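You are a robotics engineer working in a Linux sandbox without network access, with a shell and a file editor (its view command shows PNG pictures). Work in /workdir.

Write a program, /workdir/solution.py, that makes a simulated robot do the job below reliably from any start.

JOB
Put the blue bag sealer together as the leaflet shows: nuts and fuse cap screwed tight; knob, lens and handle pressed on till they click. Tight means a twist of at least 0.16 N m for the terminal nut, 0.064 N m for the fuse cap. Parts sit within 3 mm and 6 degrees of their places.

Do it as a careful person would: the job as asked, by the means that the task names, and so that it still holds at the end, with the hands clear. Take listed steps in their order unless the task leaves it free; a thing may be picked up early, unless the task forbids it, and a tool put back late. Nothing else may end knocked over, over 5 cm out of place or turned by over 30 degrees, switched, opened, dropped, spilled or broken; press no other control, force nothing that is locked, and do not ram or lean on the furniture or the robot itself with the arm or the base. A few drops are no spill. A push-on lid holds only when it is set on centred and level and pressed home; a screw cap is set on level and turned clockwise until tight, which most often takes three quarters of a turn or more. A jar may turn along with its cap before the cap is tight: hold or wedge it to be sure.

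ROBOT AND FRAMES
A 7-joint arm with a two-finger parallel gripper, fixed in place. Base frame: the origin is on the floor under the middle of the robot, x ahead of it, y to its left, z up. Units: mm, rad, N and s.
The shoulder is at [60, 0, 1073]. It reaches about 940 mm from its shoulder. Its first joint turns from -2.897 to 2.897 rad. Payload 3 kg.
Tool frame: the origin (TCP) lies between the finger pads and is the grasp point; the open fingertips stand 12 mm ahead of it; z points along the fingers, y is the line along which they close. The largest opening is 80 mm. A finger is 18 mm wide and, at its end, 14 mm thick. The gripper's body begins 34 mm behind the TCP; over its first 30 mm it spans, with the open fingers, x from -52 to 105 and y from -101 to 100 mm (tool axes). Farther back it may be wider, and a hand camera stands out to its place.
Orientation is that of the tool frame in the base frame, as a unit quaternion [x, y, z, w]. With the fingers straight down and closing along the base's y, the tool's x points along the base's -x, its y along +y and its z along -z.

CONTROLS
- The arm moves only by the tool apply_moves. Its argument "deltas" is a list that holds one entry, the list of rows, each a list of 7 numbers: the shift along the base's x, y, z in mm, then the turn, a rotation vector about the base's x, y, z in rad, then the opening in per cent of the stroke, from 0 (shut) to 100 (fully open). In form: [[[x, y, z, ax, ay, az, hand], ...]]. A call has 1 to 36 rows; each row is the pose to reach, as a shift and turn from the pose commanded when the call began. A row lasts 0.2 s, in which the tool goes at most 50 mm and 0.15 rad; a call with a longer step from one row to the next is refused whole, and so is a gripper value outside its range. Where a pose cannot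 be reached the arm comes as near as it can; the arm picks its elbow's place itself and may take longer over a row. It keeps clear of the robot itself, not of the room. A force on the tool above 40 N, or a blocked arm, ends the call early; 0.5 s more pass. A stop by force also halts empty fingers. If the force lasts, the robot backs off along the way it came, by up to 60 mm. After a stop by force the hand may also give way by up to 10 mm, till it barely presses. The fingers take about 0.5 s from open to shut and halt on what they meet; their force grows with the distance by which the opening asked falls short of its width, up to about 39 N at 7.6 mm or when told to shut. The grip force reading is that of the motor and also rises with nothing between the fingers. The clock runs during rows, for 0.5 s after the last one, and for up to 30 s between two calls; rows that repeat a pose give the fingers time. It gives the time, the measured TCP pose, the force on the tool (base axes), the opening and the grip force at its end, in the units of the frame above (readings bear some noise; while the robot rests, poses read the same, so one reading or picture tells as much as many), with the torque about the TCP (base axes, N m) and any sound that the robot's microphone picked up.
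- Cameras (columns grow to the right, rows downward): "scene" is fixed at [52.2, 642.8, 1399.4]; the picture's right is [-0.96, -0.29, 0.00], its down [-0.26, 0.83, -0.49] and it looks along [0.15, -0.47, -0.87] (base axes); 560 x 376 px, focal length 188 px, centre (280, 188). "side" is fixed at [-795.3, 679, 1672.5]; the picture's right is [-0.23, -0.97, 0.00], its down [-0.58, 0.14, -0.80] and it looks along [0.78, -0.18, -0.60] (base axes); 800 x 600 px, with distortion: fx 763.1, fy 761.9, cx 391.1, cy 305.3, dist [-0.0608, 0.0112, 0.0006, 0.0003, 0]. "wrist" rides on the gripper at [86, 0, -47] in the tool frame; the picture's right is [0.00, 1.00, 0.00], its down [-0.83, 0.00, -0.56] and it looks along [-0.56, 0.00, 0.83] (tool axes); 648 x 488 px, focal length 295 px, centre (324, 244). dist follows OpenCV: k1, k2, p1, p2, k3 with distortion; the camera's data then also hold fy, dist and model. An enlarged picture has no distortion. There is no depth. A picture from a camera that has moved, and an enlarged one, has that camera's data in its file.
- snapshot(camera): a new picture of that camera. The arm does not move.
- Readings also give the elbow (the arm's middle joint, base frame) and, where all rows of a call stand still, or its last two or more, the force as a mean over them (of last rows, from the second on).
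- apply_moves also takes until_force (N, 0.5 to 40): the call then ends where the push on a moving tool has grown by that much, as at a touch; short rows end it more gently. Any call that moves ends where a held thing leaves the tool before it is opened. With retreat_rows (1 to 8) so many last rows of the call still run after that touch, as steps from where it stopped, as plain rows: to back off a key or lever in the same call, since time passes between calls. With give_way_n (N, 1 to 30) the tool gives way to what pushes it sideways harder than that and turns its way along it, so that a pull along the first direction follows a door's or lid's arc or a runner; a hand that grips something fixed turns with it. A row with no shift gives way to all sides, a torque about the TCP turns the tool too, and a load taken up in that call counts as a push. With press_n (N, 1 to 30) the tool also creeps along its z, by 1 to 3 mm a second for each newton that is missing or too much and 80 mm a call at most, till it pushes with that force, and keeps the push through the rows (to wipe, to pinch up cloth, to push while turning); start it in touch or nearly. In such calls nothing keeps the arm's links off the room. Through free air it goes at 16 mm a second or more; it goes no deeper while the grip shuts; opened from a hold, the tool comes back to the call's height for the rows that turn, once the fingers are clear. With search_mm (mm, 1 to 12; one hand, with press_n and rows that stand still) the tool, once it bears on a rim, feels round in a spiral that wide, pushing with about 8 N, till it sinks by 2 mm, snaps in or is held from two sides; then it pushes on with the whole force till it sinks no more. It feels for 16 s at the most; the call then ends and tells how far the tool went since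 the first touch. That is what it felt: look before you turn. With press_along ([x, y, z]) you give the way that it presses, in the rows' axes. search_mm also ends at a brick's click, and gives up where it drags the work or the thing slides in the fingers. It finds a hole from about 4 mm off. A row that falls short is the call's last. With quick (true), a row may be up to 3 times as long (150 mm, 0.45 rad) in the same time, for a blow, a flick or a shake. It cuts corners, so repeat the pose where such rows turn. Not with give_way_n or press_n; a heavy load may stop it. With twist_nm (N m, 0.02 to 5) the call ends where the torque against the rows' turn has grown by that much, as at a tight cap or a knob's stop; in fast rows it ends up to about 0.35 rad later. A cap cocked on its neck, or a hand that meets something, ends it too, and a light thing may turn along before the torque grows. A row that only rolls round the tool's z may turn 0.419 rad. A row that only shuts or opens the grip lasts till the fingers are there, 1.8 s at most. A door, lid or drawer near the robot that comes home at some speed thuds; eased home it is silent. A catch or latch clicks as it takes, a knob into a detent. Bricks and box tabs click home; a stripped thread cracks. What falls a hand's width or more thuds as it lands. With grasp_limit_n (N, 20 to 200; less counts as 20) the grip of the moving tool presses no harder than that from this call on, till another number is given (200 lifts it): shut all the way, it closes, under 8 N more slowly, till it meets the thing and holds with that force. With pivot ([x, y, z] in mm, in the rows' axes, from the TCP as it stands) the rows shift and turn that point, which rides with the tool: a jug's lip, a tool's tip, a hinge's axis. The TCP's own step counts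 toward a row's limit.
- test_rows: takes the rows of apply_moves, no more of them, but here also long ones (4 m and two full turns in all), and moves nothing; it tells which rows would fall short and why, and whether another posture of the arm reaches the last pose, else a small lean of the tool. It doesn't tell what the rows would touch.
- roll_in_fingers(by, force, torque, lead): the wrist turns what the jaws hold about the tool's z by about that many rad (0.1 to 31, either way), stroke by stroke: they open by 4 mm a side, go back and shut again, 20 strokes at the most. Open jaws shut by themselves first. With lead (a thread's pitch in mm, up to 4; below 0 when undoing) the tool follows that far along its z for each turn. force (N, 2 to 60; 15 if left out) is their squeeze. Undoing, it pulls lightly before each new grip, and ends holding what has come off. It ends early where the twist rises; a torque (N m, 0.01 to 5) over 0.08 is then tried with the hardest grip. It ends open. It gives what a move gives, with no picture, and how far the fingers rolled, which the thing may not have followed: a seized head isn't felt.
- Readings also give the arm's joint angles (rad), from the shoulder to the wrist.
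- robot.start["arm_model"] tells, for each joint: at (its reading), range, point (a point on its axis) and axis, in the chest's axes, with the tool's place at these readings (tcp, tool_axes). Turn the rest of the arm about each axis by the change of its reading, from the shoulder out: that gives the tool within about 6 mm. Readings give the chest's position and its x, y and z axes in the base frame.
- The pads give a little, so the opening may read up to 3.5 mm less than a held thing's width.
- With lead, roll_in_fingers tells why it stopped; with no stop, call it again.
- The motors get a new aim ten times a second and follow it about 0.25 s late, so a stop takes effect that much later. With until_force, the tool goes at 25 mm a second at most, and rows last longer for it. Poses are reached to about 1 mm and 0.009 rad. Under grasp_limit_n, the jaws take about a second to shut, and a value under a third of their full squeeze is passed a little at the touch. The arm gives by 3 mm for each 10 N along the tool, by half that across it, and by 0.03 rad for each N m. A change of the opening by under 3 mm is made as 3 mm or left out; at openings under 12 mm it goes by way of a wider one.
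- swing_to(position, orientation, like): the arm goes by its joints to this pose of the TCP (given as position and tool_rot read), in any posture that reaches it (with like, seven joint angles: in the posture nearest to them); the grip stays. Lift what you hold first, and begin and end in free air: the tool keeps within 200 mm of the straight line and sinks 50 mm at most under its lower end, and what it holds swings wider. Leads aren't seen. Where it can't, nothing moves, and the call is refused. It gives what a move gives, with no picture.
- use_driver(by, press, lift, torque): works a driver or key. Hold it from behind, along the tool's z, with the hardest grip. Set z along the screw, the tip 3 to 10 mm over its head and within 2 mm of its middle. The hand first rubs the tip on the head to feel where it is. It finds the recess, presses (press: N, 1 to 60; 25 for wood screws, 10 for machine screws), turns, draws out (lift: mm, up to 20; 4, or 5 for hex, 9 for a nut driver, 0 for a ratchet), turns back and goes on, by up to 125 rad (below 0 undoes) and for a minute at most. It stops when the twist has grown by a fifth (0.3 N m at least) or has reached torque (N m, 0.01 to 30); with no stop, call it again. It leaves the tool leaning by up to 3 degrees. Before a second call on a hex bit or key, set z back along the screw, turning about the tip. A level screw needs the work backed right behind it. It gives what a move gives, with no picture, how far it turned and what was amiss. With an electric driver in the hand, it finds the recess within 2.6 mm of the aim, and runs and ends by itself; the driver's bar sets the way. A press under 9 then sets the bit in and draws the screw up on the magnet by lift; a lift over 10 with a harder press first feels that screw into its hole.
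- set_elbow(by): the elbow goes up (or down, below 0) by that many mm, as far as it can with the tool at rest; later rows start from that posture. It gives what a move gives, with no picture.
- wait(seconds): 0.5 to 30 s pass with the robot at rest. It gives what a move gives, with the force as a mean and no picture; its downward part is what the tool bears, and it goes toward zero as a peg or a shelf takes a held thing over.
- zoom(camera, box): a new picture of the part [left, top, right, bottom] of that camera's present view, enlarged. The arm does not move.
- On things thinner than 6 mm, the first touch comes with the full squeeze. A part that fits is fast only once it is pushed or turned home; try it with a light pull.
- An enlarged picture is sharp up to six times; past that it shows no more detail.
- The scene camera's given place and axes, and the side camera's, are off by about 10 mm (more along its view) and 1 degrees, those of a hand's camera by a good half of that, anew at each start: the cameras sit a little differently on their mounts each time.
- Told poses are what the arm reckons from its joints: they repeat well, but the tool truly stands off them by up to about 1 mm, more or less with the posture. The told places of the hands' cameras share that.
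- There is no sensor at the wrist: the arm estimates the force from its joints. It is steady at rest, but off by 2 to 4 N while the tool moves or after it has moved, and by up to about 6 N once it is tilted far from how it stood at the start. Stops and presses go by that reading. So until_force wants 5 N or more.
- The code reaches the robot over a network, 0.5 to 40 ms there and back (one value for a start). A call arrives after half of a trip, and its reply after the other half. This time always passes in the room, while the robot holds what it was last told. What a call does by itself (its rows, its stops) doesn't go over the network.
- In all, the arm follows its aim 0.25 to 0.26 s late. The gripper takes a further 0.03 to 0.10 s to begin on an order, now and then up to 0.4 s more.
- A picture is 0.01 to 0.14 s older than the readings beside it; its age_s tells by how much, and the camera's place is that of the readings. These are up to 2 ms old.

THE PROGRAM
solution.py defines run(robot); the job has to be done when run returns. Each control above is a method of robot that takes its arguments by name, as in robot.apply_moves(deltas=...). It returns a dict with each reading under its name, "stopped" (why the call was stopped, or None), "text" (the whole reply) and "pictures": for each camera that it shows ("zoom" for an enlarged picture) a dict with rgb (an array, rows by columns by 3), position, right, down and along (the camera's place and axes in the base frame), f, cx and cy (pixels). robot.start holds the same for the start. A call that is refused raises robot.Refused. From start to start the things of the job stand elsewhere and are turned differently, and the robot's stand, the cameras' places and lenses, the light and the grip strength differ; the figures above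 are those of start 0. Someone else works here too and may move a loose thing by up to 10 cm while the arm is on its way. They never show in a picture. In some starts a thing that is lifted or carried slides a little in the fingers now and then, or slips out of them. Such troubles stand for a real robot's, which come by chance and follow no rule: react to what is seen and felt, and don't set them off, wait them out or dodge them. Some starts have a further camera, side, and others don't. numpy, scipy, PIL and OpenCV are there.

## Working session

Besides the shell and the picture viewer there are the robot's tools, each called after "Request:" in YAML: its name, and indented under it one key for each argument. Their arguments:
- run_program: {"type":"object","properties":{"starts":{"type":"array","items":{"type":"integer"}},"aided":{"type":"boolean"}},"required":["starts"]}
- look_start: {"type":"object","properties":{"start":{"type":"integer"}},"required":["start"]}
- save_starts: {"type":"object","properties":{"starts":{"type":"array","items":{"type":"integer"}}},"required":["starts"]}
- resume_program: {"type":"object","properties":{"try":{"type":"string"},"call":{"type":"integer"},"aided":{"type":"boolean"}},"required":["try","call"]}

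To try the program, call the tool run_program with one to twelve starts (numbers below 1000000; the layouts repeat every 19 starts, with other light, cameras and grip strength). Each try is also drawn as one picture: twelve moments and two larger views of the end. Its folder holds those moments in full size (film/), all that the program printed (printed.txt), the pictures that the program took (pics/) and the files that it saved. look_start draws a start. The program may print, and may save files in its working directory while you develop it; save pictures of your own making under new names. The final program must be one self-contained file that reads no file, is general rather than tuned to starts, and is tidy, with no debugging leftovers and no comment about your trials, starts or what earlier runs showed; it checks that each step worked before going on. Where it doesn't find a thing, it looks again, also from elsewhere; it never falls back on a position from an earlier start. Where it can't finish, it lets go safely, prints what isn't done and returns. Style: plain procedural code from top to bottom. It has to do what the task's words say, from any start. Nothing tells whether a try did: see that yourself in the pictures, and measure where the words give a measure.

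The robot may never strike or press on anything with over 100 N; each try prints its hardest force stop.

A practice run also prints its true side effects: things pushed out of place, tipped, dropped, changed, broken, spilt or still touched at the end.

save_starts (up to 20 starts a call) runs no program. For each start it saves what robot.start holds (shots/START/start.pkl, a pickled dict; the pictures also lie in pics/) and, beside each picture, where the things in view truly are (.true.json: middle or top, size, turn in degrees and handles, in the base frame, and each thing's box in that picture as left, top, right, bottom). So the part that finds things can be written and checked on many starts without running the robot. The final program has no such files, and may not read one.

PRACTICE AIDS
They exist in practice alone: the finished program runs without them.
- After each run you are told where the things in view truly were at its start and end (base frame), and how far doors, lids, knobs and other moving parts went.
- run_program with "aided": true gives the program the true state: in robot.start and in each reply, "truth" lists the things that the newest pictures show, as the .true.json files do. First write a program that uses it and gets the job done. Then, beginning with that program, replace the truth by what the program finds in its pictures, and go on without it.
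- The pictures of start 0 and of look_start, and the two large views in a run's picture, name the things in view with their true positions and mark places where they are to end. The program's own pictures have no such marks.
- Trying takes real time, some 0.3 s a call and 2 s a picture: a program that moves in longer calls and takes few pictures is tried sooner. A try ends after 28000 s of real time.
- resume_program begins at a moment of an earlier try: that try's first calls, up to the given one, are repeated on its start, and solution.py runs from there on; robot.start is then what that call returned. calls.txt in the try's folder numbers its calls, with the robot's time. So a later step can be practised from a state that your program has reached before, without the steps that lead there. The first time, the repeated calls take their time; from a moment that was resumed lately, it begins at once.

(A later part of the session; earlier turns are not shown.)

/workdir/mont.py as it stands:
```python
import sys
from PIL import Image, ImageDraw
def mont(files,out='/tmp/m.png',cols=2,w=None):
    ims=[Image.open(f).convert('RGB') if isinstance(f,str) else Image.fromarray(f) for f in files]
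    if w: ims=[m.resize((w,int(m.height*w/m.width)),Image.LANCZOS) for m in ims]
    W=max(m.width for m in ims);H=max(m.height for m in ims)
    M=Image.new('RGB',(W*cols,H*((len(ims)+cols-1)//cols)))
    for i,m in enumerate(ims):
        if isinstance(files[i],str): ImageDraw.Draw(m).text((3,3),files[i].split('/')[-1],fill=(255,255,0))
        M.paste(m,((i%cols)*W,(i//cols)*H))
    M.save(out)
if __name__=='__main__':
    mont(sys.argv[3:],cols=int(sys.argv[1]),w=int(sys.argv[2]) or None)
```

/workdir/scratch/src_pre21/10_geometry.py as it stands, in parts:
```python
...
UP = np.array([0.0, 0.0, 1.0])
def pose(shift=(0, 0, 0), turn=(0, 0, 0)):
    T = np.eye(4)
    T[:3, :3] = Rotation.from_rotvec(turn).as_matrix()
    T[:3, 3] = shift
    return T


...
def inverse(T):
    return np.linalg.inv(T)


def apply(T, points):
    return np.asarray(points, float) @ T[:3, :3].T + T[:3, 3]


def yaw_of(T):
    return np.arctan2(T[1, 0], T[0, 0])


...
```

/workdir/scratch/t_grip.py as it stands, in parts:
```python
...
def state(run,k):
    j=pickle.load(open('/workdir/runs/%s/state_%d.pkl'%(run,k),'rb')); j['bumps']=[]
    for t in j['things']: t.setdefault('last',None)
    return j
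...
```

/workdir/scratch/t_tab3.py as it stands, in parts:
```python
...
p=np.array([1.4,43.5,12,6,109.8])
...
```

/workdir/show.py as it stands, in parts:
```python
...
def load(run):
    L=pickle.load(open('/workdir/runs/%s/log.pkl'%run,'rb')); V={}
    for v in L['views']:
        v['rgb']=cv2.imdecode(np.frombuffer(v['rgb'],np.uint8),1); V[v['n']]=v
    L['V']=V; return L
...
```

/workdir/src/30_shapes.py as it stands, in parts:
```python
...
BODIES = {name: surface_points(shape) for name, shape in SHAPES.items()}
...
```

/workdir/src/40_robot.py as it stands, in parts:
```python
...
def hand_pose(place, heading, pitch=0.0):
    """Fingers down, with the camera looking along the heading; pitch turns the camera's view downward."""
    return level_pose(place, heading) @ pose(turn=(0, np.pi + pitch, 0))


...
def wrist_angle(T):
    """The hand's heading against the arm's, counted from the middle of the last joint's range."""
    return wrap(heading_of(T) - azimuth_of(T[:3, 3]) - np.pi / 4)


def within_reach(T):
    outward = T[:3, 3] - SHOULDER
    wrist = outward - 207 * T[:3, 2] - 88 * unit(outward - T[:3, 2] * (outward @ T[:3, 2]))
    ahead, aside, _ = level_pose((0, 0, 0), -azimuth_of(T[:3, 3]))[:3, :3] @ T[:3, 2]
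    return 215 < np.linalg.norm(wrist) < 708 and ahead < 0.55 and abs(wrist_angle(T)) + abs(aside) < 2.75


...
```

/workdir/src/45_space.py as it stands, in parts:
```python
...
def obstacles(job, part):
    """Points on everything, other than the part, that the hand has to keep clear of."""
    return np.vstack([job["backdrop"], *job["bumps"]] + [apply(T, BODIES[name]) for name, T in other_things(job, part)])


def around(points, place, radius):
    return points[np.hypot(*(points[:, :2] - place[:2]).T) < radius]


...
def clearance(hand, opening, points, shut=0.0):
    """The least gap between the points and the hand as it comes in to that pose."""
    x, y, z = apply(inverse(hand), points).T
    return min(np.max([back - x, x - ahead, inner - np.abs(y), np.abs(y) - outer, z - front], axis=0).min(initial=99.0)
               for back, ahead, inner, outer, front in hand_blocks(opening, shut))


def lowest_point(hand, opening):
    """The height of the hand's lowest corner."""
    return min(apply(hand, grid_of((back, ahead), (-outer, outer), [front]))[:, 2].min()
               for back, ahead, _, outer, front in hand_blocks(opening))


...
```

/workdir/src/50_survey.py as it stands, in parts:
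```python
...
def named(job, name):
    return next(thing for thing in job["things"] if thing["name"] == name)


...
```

```bash
cd /workdir; ./py rep.py 024 6; grep -n "## lamp" -A32 runs/024_start55/dev.txt | cut -c1-330
```

```text
===== 024_start40
 ## terminal nut by the hinge
    look#72 False 0.45 0.45 0.02 None at None
    grip False w 80.1 force 0.0 at [339. -20.8 63.3 heading 2.10 wrist 0.38
    !! LOOK_FOR terminal nut by the hinge
 ## back clamp rail
    #230 apply {} [-276.7 21.4 68.4] F [-0.3, 0.1, -0.8] w 0.0 | stopped in row 7: the held thing left the tool
    transport False [-276.7 21.4 68.4] 2.9s
    !! LOOK_FOR back clamp rail
 ## pressure arm
    choice [20. 0. 31.] !! REGRASP cost 41 lean/roll -0.00 0.22 pitch 0.00 head 2.97 swing 0.0 gap 8.2 low 11.2 0.3s
    choice [20. 0. 31.] !! REGRASP cost 41 lean/roll -0.00 0.22 pitch 0.00 head 2.97 swing 0.0 gap 8.2 low 11.2 0.3s
    !! SET_DOWN at [ 20.5 -154.5 34.7] hand z [-0.0, 0.0, -1.0] slant 0.02 low -0.3
 ## handle
   END [] real 1033
===== 024_start41
 ## pressure arm
    choice [30. -0. 33.] !! REGRASP cost 41 lean/roll -0.00 0.12 pitch 0.00 head 3.04 swing 0.0 gap 3.3 low 16.5 0.3s
    choice [30. -0. 33.] !! REGRASP cost 41 lean/roll -0.00 0.12 pitch -0.00 head 3.04 swing 0.0 gap 3.3 low 16.5 0.3s
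    !! SET_DOWN at [ 32.3 -155. 33.9] hand z [0.01, 0.0, -1.0] slant 0.01 low 0.5
 ## handle
   END [] real 999
===== 024_start44
 ## insulating bar
    #30 apply {} [-298. -107.8 39.3] F [-0.7, 1.2, -2.2] w 0.0 | stopped in row 6: the held thing left the tool
    transport False [-298. -107.8 39.3] 1.8s
    !! LOOK_FOR insulating bar
 ## lamp lens
    look#377 False 0.38 0.38 0.06 None at None
    grip False w 79.9 force 0.1 at [400.5 -73.8 63.2 heading -3.14 wrist 1.29
    !! LOOK_FOR lamp lens
 ## pressure arm
    choice [20. 0. 31.] !! REGRASP cost 42 lean/roll -0.00 0.22 pitch -0.00 head -3.07 swing 0.0 gap 3.5 low 10.5 0.5s
    choice [20. 0. 31.] !! REGRASP cost 42 lean/roll -0.00 0.22 pitch -0.00 head -3.07 swing 0.0 gap 3.4 low 10.5 0.3s
    !! SET_DOWN at [ 19.3 -156.4 33.9] hand z [-0.0, 0.0, -1.0] slant 0.01 low -0.4
 ## handle
   END [] real 1063
===== 024_start51
 ## pressure arm
    choice [20. 0. 31.] !! REGRASP cost 43 lean/roll -0.00 -0.22 pitch 0.00 head -0.18 swing 0.0 gap 6.9 low 10.9 0.8s
    choice [20. 0. 31.] !! REGRASP cost 43 lean/roll -0.00 -0.22 pitch 0.00 head -0.18 swing 0.0 gap 6.9 low 10.9 0.3s
    !! SET_DOWN at [ -17.9 -155.2 31.5] hand z [0.0, 0.0, -1.0] slant 0.00 low 0.7
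 ## handle
   END [] real 1032
===== 024_start55
 ## lamp lens
    !! LOOK_FOR_CASE
    held#373 False 0.17 0.20 [-0. -0. 0.] [0 0 0] w 0.0
    INSPECT lens False 0.70 0.70 0.41 0.59 None
    !! LOOK_FOR lamp lens
    set_on False [ 0.9 -0.3 13.5]
    !! SET_DOWN at [ 402.8 -102.2 16.1] hand z [-0.0, 0.0, -1.0] slant 0.01 low 0.3
   TROUBLE the lamp lens does not sit right
 ## pressure arm
    choice [20. 0. 31.] !! REGRASP cost 41 lean/roll -0.00 0.22 pitch 0.00 head 3.14 swing 0.0 gap 5.4 low 11.2 0.4s
    choice [20. 0. 31.] !! REGRASP cost 41 lean/roll -0.00 0.22 pitch 0.00 head 3.14 swing 0.0 gap 5.5 low 11.2 0.3s
    !! SET_DOWN at [ 35.3 -111.6 44.5] hand z [0.0, -0.01, -1.0] slant 0.02 low 7.4
    choice [20. 0. 31.] !! REGRASP cost 41 lean/roll -0.00 0.22 pitch 0.00 head 3.14 swing 0.0 gap 5.5 low 11.3 0.4s
    choice [20. 0. 31.] !! REGRASP cost 42 lean/roll -0.00 0.22 pitch 0.00 head -3.11 swing 0.0 gap 5.5 low 11.3 0.4s
    !! SET_DOWN at [ 35.1 -110.8 44.3] hand z [-0.0, -0.02, -1.0] slant 0.02 low 8.1
   TROUBLE the pressure arm does not sit right
   END ['lamp lens', 'pressure arm', 'hinge pin', 'handle'] real 1429
===== 024_start56
 ## pressure arm
    choice [30. 0. 31.] !! REGRASP cost 42 lean/roll -0.00 0.22 pitch -0.00 head 3.03 swing 0.0 gap 4.5 low 10.7 0.3s
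    choice [30. 0. 31.] !! REGRASP cost 42 lean/roll -0.00 0.22 pitch -0.00 head 3.03 swing 0.0 gap 4.4 low 10.7 0.3s
    !! SET_DOWN at [ 31.3 -156. 38.9] hand z [0.05, 0.0, -1.0] slant 0.02 low 1.2
 ## handle
   END [] real 1024
===== 024_start58
 ## timer knob
    held#348 True 0.69 0.70 [-1.1 -0. -2.7] [0 3 0] w 23.2
 ## pressure arm
    choice [20. -0. 33.] !! REGRASP cost 41 lean/roll -0.00 0.12 pitch -0.00 head 3.09 swing 0.0 gap 2.8 low 16.4 0.3s
    choice [20. -0. 33.] !! REGRASP cost 41 lean/roll -0.00 0.12 pitch -0.00 head 3.09 swing 0.0 gap 2.8 low 16.4 0.4s
    held#419 True 0.45 0.45 [-2.4 0.2 -0.2] [-2 29 11] w 36.6
    !! SET_DOWN at [ 20.5 -156.9 37.6] hand z [0.04, -0.0, -1.0] slant 0.01 low 2.0
 ## handle
   END [] real 1058
===== 024_start68
 ## pressure arm
    choice [20. 0. 31.] !! REGRASP cost 41 lean/roll -0.00 0.22 pitch 0.00 head 3.13 swing 0.0 gap 6.5 low 11.5 0.3s
    choice [20. 0. 31.] !! REGRASP cost 41 lean/roll -0.00 0.22 pitch -0.00 head 3.13 swing 0.0 gap 6.4 low 11.5 0.5s
    !! SET_DOWN at [ 22.8 -155.3 36.7] hand z [0.0, 0.0, -1.0] slant 0.02 low -0.0
 ## handle
   END [] real 1001
253:## lamp lens
254-   choice [-0.  -0.6 15. ] direct cost 80 lean/roll -0.08 -0.08 pitch -0.08 head 1.57 swing 0.0 gap -5.5 low 2.3 8.8s
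255-   look#357 True 0.65 0.65 0.65 [-0.1 -0.2 -0. ] [0 0 0] at [414.9  33.1  -0.5] [0 2 3]
256-   choice [-0.  -0.6 15. ] direct cost 79 lean/roll -0.08 -0.08 pitch -0.08 head 1.57 swing 0.0 gap -5.4 low 2.3 8.2s
257-   look#359 True 0.72 0.72 0.79 [ 0.3  0.4 -0.3] [0 0 0] at [415.2  33.5  -0.9] [0 2 3]
258-  #361 apply {'until_force': 8.0} [415.   32.5  16.3] F [0.5, 1.1, 2.3] w 27.6 | stopped in row 7: touch
259-  grip True w 18.8 force 40.7 at [415.3  33.2  16.7 heading 1.58 wrist -0.06
260-   held#365 True 0.73 0.50 [ 1.7 -1.7 -0.1] [-3  2  0] w 18.6
261-   transport True [118.5 -38.1 100.2] 14.9s
262-   held#367 True 0.39 0.37 [-0.6 -1.1 -0.7] [ 0 -1  0] w 19.6
263-   case#367 False 0.11 0.13 [-0.  0.  0.] [0 0 0]
264-  !! LOOK_FOR_CASE
265-   transport True [112.6 -36.9  98.2] 3.2s
266-   held#373 False 0.17 0.20 [-0. -0.  0.] [0 0 0] w 0.0
267-   case#373 True 0.76 0.76 [0.2 0.1 0.2] [ 0  0 -1]
268-   case#378 True 0.70 0.70 [-0.1 -0.1 -0.2] [0 0 0]
269-   seat#378 inf 0.70 0.70 0.41 0.59 None
270-  INSPECT lens False 0.70 0.70 0.41 0.59 None
271-  !! LOOK_FOR lamp lens
272-   case#382 True 0.76 0.76 [-0.2 -0.3  0.1] [ 0  0 -1]
273-   hunt [380, 382, 384] [115. -36.   0.] 70 -> 0.03 [176.3 -31.2   4.6] [  -74 -1569   -71] slant 1.57 5.5s
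274-   hunt [380, 382, 384] [115. -36.   0.] 170 -> 0.06 [ 169.5 -172.5    7. ] [    0 -1571     2] slant 1.57 6.7s
275-   hunt [380, 382, 384] [115. -36.   0.] 170 -> 0.06 [ 169.5 -172.5    7. ] [    0 -1571     2] slant 1.57 8.4s
276-   case#386 True 0.68 0.68 [0.  0.1 0.2] [0 0 0]
277-  spotted [('tray', (275, -74, 0, -0.01)), ('rack', (-301, -89, 0, 0.1)), ('stand', (335, -145, 4, -0.01)), ('lens', (396, 24, 1, 0.0)), ('arm', (15, -112, 0, -0.0)), ('pin', (314, -59, 12, -0.36)), ('handle', (243, -19, 5, -0.88))]
278-  found [395.7  24.1   1.5] [0 0 0]
279-   TRUE lamp lens [394.3  24.5   7.1] yaw -85 tilt 90 [-2. 18.]
280-   choice [ 0.  0. 15.] direct cost 2 lean/roll -0.00 -0.00 pitch 0.00 head -3.14 swing 0.0 gap 5.5 low 4.8 0.4s
281-   look#402 True 0.68 0.68 0.68 [0.1 0.  0. ] [0 0 0] at [395.8  24.1   1.5] [0 0 0]
282-   choice [ 0.  0. 15.] direct cost 2 lean/roll -0.00 -0.00 pitch 0.00 head -3.14 swing 0.0 gap 5.6 low 4.8 0.5s
283-   look#404 True 0.56 0.56 0.52 [-0.  -0.  -0.4] [0 0 0] at [395.8  24.1   1.1] [0 0 0]
284-  grip True w 16.0 force 40.0 at [395.9  24.1  16.4 heading -3.13 wrist 1.17
285-   held#409 True 0.42 0.32 [ 1.  -0.1 -0. ] [2 0 0] w 16.0
```

View /workdir/runs/024_start55/film.png

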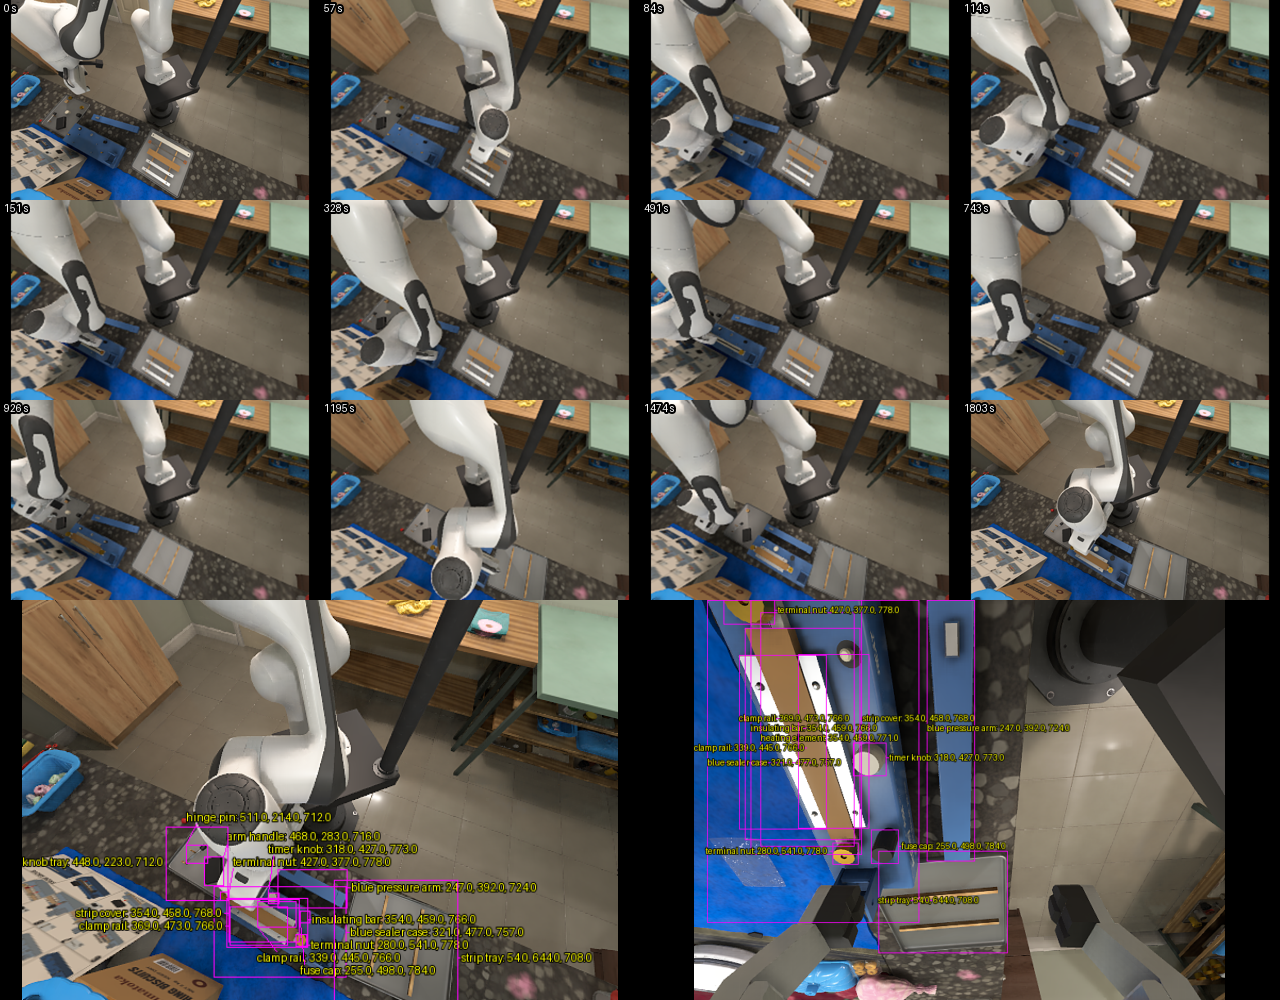

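```bash
cd /workdir; ./py show.py 024_start55 357 359 365 367; cat > scratch/t_55.py <<'E'
exec(open('/workdir/scratch/t_grip.py').read().split("if __name__")[0])
j=state('024_start55',10); p=j['parts'][10]; C=inverse(j['case'])
print(apply(C,p['pose'][:3,3]), apply(C,named(j,'tray')['pose'][:3,3]), yaw_of(C@named(j,'tray')['pose']), apply(inverse(named(j,'tray')['pose']),p['pose'][:3,3]))
B=apply(C,j['backdrop']); B=B[(B[:,0]>380)&(B[:,0]<460)]
for z in range(0,120,15):
    s=B[(B[:,2]>=z)&(B[:,2]<z+15)]
    if len(s): print(z,s[:,1].min())
pts=around(obstacles(j,p),p['pose'][:3,3],170)
for head in (0,np.pi):
  for roll in (0,0.12,-0.12,.22,-.22,.32,-.32):
    h=hand_pose(p['pose'][:3,3]+15*UP,yaw_of(named(j,'tray')['pose'])+head)@pose(turn=(roll,0,0))
    print(head,roll,within_reach(h),'%.1f'%lowest_point(h,27),'backdrop %.1f'%clearance(h,27,j['backdrop'],13),'tray %.1f'%clearance(h,27,apply(named(j,'tray')['pose'],BODIES['tray']),13),'all %.1f'%clearance(h,27,pts,13), '%.2f'%wrist_angle(h))
E
./py scratch/t_55.py; sed -n '/def backdrop_points/,/^def /p' src/32_calib.py
```

```text
357 [('lens', 0.65, 'pin_down'), ('lens', 0.65, 'pin_down'), ('lens', 0.65, 'pin_down')]
359 [('lens', 0.72, 'pin_down'), ('lens', 0.72, 'pin_down'), ('lens', 0.79, 'pin_down')]
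365 [('lens', 0.73, 'fit_near_or_far'), ('lens', 0.5, 'fit_near_or_far')]
367 [('lens', 0.37, 'fit_near_or_far'), ('case', 0.11, 'fit_near_or_far'), ('case', 0.13, 'fit_near_or_far')]
[415.   33.3  -0.5] [302.4 -66.7  -0.4] 0.013124398066715547 [113.9  98.4  -0.1]
15 89.08088054404186
30 93.71061803242821
45 102.97009300920092
60 112.2295679859734
75 119.17417421855282
90 128.43364919532553
105 137.69312417209812
0 0 False 705.6 backdrop -17.2 tray -0.1 all -17.2 -1.63
0 0.12 False 702.4 backdrop -24.6 tray -0.1 all -24.6 -1.63
0 -0.12 True 702.4 backdrop -8.5 tray -0.1 all -8.5 -1.63
0 0.22 False 699.8 backdrop -31.0 tray -0.1 all -31.0 -1.63
0 -0.22 True 699.8 backdrop -2.7 tray -0.1 all -2.7 -1.63
0 0.32 False 697.5 backdrop -31.2 tray -0.1 all -31.2 -1.63
0 -0.32 True 697.5 backdrop 4.2 tray -0.6 all -0.6 -1.63
3.141592653589793 0 False 705.6 backdrop -17.2 tray -0.1 all -17.2 1.52
3.141592653589793 0.12 True 702.4 backdrop -8.5 tray -0.1 all -8.5 1.52
3.141592653589793 -0.12 False 702.4 backdrop -24.6 tray -0.1 all -24.6 1.52
3.141592653589793 0.22 True 699.8 backdrop -2.7 tray -0.1 all -2.7 1.52
3.141592653589793 -0.22 False 699.8 backdrop -31.0 tray -0.1 all -31.0 1.52
3.141592653589793 0.32 True 697.5 backdrop 4.2 tray -0.6 all -0.6 1.52
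3.141592653589793 -0.32 False 697.5 backdrop -31.2 tray -0.1 all -31.2 1.52
def backdrop_points(marks):
    """Points all over the leaflet that leans behind the case and the things beside it, from marks in the case's frame."""
    x, y, z = marks[((marks > (0, 70, 20)) & (marks < (430, 350, 300))).all(axis=1)].T
    usual = np.array([80.0, 0.0, 0.58])
    plane = least_squares(lambda p: np.r_[p[0] + p[1] * x + p[2] * z - y, (p - usual) * (0.01, 20, 20)],
                          usual, loss="soft_l1", f_scale=2.0).x
    x, z = grid_of(np.arange(0, 450, 8), np.arange(24, 260, 4)).T
    return np.vstack([np.c_[x, plane[0] + plane[1] * x + plane[2] * z, z],
                      grid_of(np.arange(-200, 0, 8), [160], np.arange(0, 220, 8)),
                      grid_of(np.arange(-220, 0, 8), [135], [230, 250])])


def counter_matches(views, frame, low, high):
```

View /tmp/m.png

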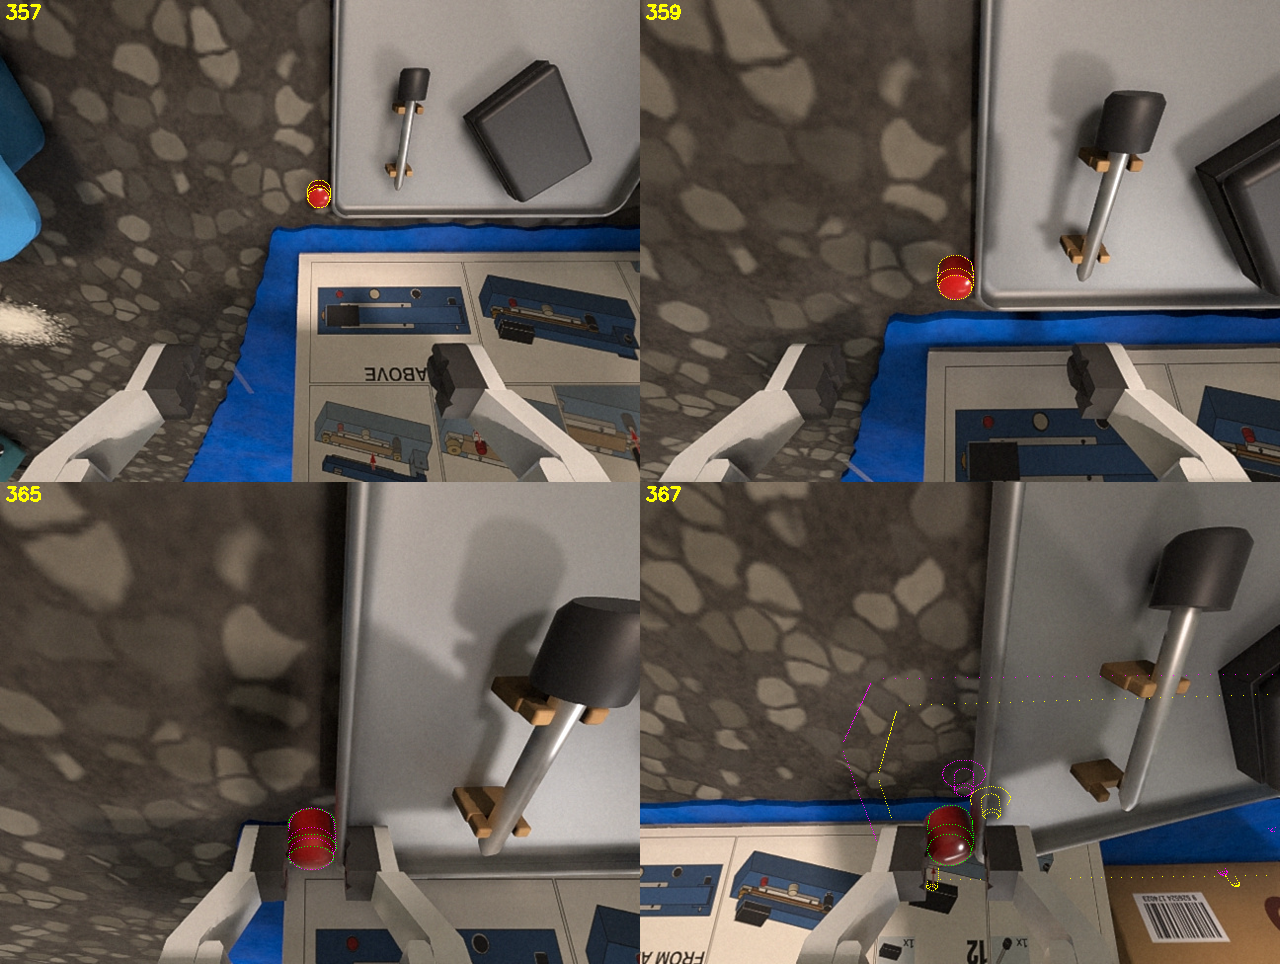

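```bash
cd /workdir; ls runs | grep -E "^01[0-3]"; ls runs/011_start0/pics | head -40; cat dev/exp*.py | grep -n "knob" | head -20; ls dev; python3 - <<'E'
import json,glob
for x in sorted(glob.glob('shots/0/pics/*true.json')):
    d=json.load(open(x)); d=d if isinstance(d,list) else d.get('things',d)
    for t in d:
        if 'knob' in t['name']: print(t)
E
```

```text
010_start0
011_start0
012_start0
013_start0
276_wrist.json
276_wrist.png
278_wrist.json
278_wrist.png
280_wrist.json
280_wrist.png
281_zoom.json
281_zoom.png
285_wrist.json
285_wrist.png
287_wrist.json
287_wrist.png
289_wrist.json
289_wrist.png
291_wrist.json
291_wrist.png
293_wrist.json
293_wrist.png
295_wrist.json
295_wrist.png
297_wrist.json
297_wrist.png
299_wrist.json
299_wrist.png
common.py
exp1.py
exp2.py
exp3.py
exp4.py
exp5.py
exp6.py
skip.py
survey.py
{'name': 'timer knob', 'centre': [489.0, 176.0, 715.0], 'size': [25.0, 25.0, 17.0], 'yaw': -154.0, 'tilt': 0, 'foot_top_z': [707.0, 724.0]}
{'name': 'knob tray', 'centre': [591.0, 235.0, 712.0], 'size': [210.0, 230.0, 20.0], 'yaw': -45.0, 'tilt': 0, 'foot_top_z': [702.0, 722.0], 'box': [159, 137, 221, 186]}
{'name': 'timer knob', 'centre': [489.0, 176.0, 715.0], 'size': [25.0, 25.0, 17.0], 'yaw': -154.0, 'tilt': 0, 'foot_top_z': [707.0, 724.0], 'box': [473, 272, 484, 284]}
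{'name': 'knob tray', 'centre': [591.0, 235.0, 712.0], 'size': [210.0, 230.0, 20.0], 'yaw': -45.0, 'tilt': 0, 'foot_top_z': [702.0, 722.0], 'box': [380, 224, 504, 299]}
{'name': 'timer knob', 'centre': [489.0, 176.0, 715.0], 'size': [25.0, 25.0, 17.0], 'yaw': -154.0, 'tilt': 0, 'foot_top_z': [707.0, 724.0], 'box': [339, 195, 356, 214]}
{'name': 'knob tray', 'centre': [591.0, 235.0, 712.0], 'size': [210.0, 230.0, 20.0], 'yaw': -45.0, 'tilt': 0, 'foot_top_z': [702.0, 722.0], 'box': [289, 171, 468, 321]}
```

```bash
cd /workdir; cat dev/exp4.py dev/exp5.py | cut -c1-220 | head -70; ./py - <<'E'
import cv2
from mont import mont
mont([cv2.imread('/workdir/runs/011_start0/pics/%s.png'%n)[...,::-1] for n in ('280_wrist','281_zoom','287_wrist','291_wrist')],cols=2)
E
for r in 011 012 013; do echo == $r; head -c 1800 runs/${r}_start0/printed.txt runs/${r}_start0/dev.txt 2>/dev/null| cut -c1-200; done
```

```text
def run(robot):
    job=resume(robot,'017_start3/state_3.pkl',98); part=job['parts'][2]
    def yaw():
        take_view(job); return [t['yaw'] for t in DEV['truth'] if t['name']=='terminal nut' and t['centre'][2]>760]
    try:
        H=hand_pose(apply(job['case']@part['seat'],(0,0,15.5)),heading_of(tool_pose(job)))
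        set_opening(job,33); feel_way(job,H,4)
        print(yaw())
        for tq in (0.12,0.16,0.2,0.16,0.2,0.24,0.2,0.24,0.28,0.32,0.4):
            r=command(job,'roll_in_fingers',by=2,force=20,torque=tq); print(tq,r['fingers rolled'],r['stopped'],yaw())
            job['opening']=34/.8; see_case(job,DEV['last']); move(job,hand_pose(apply(job['case']@part['seat'],(0,0,15.5)),heading_of(H)))
    finally: dump()

def bring(job,part,off):
    print('##',part['label'])
    ok=grip_part(job,part); print('  gripped',ok,job['reading']['width'])
    move(job,raised(tool_pose(job),25),pace=8); print('  lifted F',job['reading']['wrist_force'],job['reading']['ft_torque']); v=take_view(job); see_held(job,part,v); truth(job,part['name'])
    hand=shifted(seat_for(job,part,job['held']),job['case'][:3,:3]@off)@inverse(job['held'])
    travel(job,raised(hand,10)); line_up(job,part,off); truth(job,part['name'])
def release(job,part):
    set_opening(job,job['reading']['width']+8); move(job,raised(tool_pose(job),45),pace=10); job['opening']=100.;stay(job,3)
    v=take_view(job); see_case(job,v); seat=seat_for(job,part,job['held'])
    T,q=pin_down(part['name'],seat,[v],(0,0,6),0); print('  result %.2f'%q,rel(T,seat)); part['pose']=T;part['done']=True; truth(job,part['name'])
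def press(job,part,h):
    move(job,raised(tool_pose(job),-h),pace=2,until_force=6); take_view(job); truth(job,part['name'])
    for f in (10,15,20,25,30):
        r=stay(job,5,press_n=f); take_view(job); truth(job,part['name'])
        if 'click' in r['text']: break
def run(robot):
    job=resume(robot,'010_start0/state_9.pkl'); P=job['parts']
    try:
        part=P[10]; bring(job,part,(0,0,15)); save_state(job,'l'); press(job,part,16); release(job,part); save_state(job,'11')
        part=P[11]; bring(job,part,(0,0,46)); save_state(job,'a')
        for dz in (-15,-15,-16.5):
            move(job,raised(tool_pose(job),dz),pace=3,until_force=8); v=take_view(job); see_held(job,part,v); truth(job,'arm')
        release(job,part); save_state(job,'12')
        for d,pitch in ((170,-0.3),(150,-0.5)):
            travel(job,viewpoint(job,apply(job['case'],(HINGE_X,-10,HINGE_Z)),yaw_of(job['case'])+np.pi/2,pitch,d)); take_view(job); robot.zoom(camera='wrist',box=[244,184,404,304])
        part=P[12]; bring(job,part,(0,-62,0)); save_state(job,'p')
        for dy in (10,25,28):
            move(job,shifted(tool_pose(job),job['case'][:3,1]*dy),pace=3,until_force=8); take_view(job); truth(job,'pin','arm','case')
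        release(job,part); save_state(job,'13')
        part=P[13]; bring(job,part,(0,0,14)); save_state(job,'h'); press(job,part,15); release(job,part); save_state(job,'14')
    finally: dump()
== 011
==> runs/011_start0/printed.txt <==
[('stand', True), ('tray', True), ('bar', True), ('element', True), ('nut', True), ('nut', True), ('cover', True), ('rail', True), ('rail', True), ('fuse', True), ('cap', True), ('knob', True), ('lens
  #1 apply {} [ 285.91 -160.44  159.57] F [-0.8, -1.5, 1.2] M [0.29, -0.05, -0.06] w 79.9 | 
   TRUE timer knob [ 285.01 -160.9    12.67] yaw -107 tilt 0 [ 5. 22.] {}
   TRUE knob tray [311.43 -45.17   9.77] yaw 2 tilt 0 [ 0. 20.] {}
  #3 apply {} [ 284.36 -160.05   63.77] F [-1.3, -2.6, 0.7] M [0.47, -0.34, 0.01] w 79.9 | 
  #6 apply {} [ 285.82 -159.63   47.07] F [-2.8, 0.1, 0.9] M [0.25, -0.41, 0.08] w 35.3 | 
  #7 apply {'until_force': 8} [ 285.29 -160.89   18.57] F [-0.9, 0.9, 0.0] M [0.0, -0.03, 0.19] w 35.3 | 
  #8 apply {} [ 285.22 -160.83   18.67] F [-0.9, 0.0, -0.3] M [0.06, -0.14, 0.12] w 23.4 | 
== state k after call 8 t 519.7
   TRUE timer knob [ 285.01 -160.9    12.67] yaw -107 tilt 0 [ 5. 22.] {}
   TRUE knob tray [312.16 -45.85   9.77] yaw 2 tilt 0 [ 0. 20.] {}
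  #10 apply {} [ 284.88 -161.05   20.97] F [-1.0, 1.0, -3.4] M [-0.08, -0.14, 0.01] w 23.4 | 
   TRUE timer knob [ 285.01 -160.9    15.67] yaw -107 tilt 0 [ 7. 24.] {}
   TRUE knob tray [311.49 -46.59  10.76] yaw 2 tilt 1 [ 0. 22.] {}
  #12 apply {} [ 285.01 -160.91   23.87] F [-1.0, 1.1, -4.0] M [-0.28, 0.0, -0.11] w 23.4 | 
   TRUE timer knob [ 285.01 -160.9    17.67] yaw -107 tilt 1 [10. 27.] {}
   TRUE knob tray [311.49 -46.59  12.76] yaw 2 tilt 1 [ 0. 25.] {}
  #14 apply {} [ 285.09 -160.98   27.67] F [-0.5, 1.4, -4.3] M [-0.09, 0.16, -0.13] w 23.4 | 
   TRUE timer knob [ 285.01 -160.91   21.67] yaw -107 tilt 1 [13. 31.] {}
   TRUE knob tray [311.49 -46.59  14.76] yaw 2 tilt 2 [ 0. 30.] {}
  #16 apply {} [ 285.46 -161.33   33.37] F [0.4, -
== 012
==> runs/012_start0/printed.txt <==
  #1 apply {} [ 285.07 -160.56   25.97] F [-0.7, 0.9, -5.0] M [-0.05, 0.0, 0.11] w 23.4 | 
   TRUE timer knob [ 285.01 -160.91   20.67] yaw -107 tilt 1 [12. 29.] {}
   TRUE knob tray [310.75 -45.91  13.77] yaw 2 tilt 2 [ 0. 28.] {}
  #3 wait {'seconds': 30} [ 285.14 -160.48   25.97] F [-0.6, 1.0, -4.8] M [-0.04, -0.07, 0.12] w 23.4 | 
   TRUE timer knob [ 285.01 -160.91   20.67] yaw -107 tilt 1 [12. 29.] {}
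   TRUE knob tray [310.75 -45.91  13.77] yaw 2 tilt 2 [ 0. 27.] {}
  #5 apply {} [ 285.43 -160.89   19.37] F [-0.3, 1.1, -0.9] M [0.14, -0.39, 0.24] w 23.4 | 
   TRUE timer knob [ 285.01 -160.9    13.67] yaw -106 tilt 0 [ 5. 23.] {}
   TRUE knob tray [311.49 -46.59   9.76] yaw 2 tilt 0 [ 0. 20.] {}
roll about rim
  #7 apply {} [ 285.57 -162.37   19.27] F [0.5, 0.9, -0.7] M [-0.11, 0.33, -0.11] w 23.4 | 
   TRUE timer knob [ 285.74 -161.58   13.67] yaw -106 tilt 3 [ 4. 23.] {}
   TRUE knob tray [311.49 -46.59  14.76] yaw 2 tilt 2 [ 0. 30.] {}
  #9 apply {} [ 285.15 -162.67   19.27] F [1.5, -2.3, 0.1] M [0.05, 0.5, 0.17] w 23.4 | 
   TRUE timer knob [ 285.01 -160.9    13.67] yaw -107 tilt 9 [ 3. 25.] {}
   TRUE knob tray [311.49 -46.6   25.76] yaw 2 tilt 8 [ 0. 53.] {}
  #11 apply {} [ 285.19 -163.66   19.07] F [0.9, 1.5, 3.1] M [-0.21, 0.59, -0.03] w 23.4 | 
   TRUE timer knob [ 285.74 -161.58   13.67] yaw -107 tilt 14 [ 2. 26.] {}
   TRUE knob tray [311.61 -49.44  35.76] yaw 2 tilt 13 [ 0. 73.] {}
  #13 apply {} [ 285.6  -159.68   18.67] F [-1.5, -0.8, 0.7] M [0.45, -0.53, 0.01] w 23.4 | 
   TRUE timer knob [ 285.69 -160.17   13.67] yaw -106 tilt 1 [ 5. 23.] {}
   TRUE knob tray [311.43 -45.17   9.77] yaw 2 tilt 0 [ 0. 20.] {}
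  #15 apply {} [ 285.52 -157.84   20.57] F [-1.2, -1.7, 4.8] M [0.89, -0.85, -0.28] w 24.4 | 
   TRUE timer knob [ 285.63 -158.75   13.67] yaw
== 013
==> runs/013_start0/printed.txt <==
  #2 apply {'until_force': 8} [ 284.79 -160.7    18.07] F [0.7, -0.7, 0.0] M [0.22, 0.01, -0.05] w 34.3 | 
grip F [1.1, -0.9, 0.3] M [ 0.22 -0.19  0.01] w 23.4 knob [488.0, 176.0, 715.0] -154.0 0 [ 5. 22.] tray [590.0, 234.0, 712.0] -45.0 0 [ 0. 20.]
0.1 F [-0.3, -1.2, -2.6] M [ 0.05 -0.33 -0.01] w 23.4 knob [488.0, 176.0, 718.0] -154.0 2 [ 6. 25.] tray [591.0, 233.0, 715.0] -46.0 2 [ 0. 26.]
0.2 F [0.3, -1.6, -0.1] M [ 0.08 -0.59  0.13] w 23.8 knob [488.0, 176.0, 719.0] -155.0 4 [ 7. 27.] tray [591.0, 233.0, 717.0] -46.0 3 [ 0. 30.]
-0.1 F [-1.8, -0.7, -0.4] M [ 0.64  0.31 -0.15] w 23.4 knob [489.0, 176.0, 718.0] -155.0 0 [ 7. 24.] tray [593.0, 232.0, 714.0] -47.0 1 [ 0. 23.]
-0.2 F [0.8, 2.0, 1.6] M [ 0.95  0.75 -0.25] w 23.8 knob [489.0, 175.0, 718.0] -155.0 1 [ 7. 25.] tray [593.0, 231.0, 714.0] -46.0 1 [ 0. 23.]
0.2 F [1.3, -2.4, -2.4] M [-0.19 -0.49 -0.02] w 23.4 knob [486.0, 176.0, 716.0] -157.0 1 [ 5. 22.] tray [592.0, 228.0, 712.0] -48.0 0 [ 0. 20.]
-0.2 F [-2.1, -0.1, 0.5] M [0.51 0.3  0.21] w 23.8 knob [488.0, 176.0, 716.0] -157.0 1 [ 5. 23.] tray [594.0, 229.0, 712.0] -48.0 0 [ 0. 20.]
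0 F [0.3, 0.0, -1.7] M [ 0.19 -0.12  0.01] w 23.4 knob [488.0, 176.0, 716.0] -157.0 0 [ 5. 22.] tray [594.0, 227.0, 712.0] -49.0 0 [ 0. 20.]
  #20 apply {'until_force': 8} [ 285.21 -160.68   18.07] F [-0.4, -0.6, -0.4] M [0.22, -0.02, 0.15] w 34.3 | 
grip F [-1.7, -0.5, -0.1] M [ 0.25 -0.04 -0.05] w 23.8 knob [488.0, 176.0, 716.0] -157.0 0 [ 5. 22.] tray [594.0, 228.0, 712.0] -49.0 0 [ 0. 20.]
0.1 F [-1.5, 0.6, -2.2] M [ 0.42 -0.22  0.13] w 23.8 knob [488.0, 176.0, 718.0] -157.0 1 [ 7. 25.] tray [594.0, 228.0, 714.0] -49.0 1 [ 0. 24.]
0.2 F [-1.5, -2.8, 1.6] M [ 0.85 -0.54  0.26] w 23.8 knob [488.0, 176.0, 720.0] -157.0 5 [ 8. 27.] tray [594.0, 228.0, 718.0] -48.0 3 [ 0. 32.]
```

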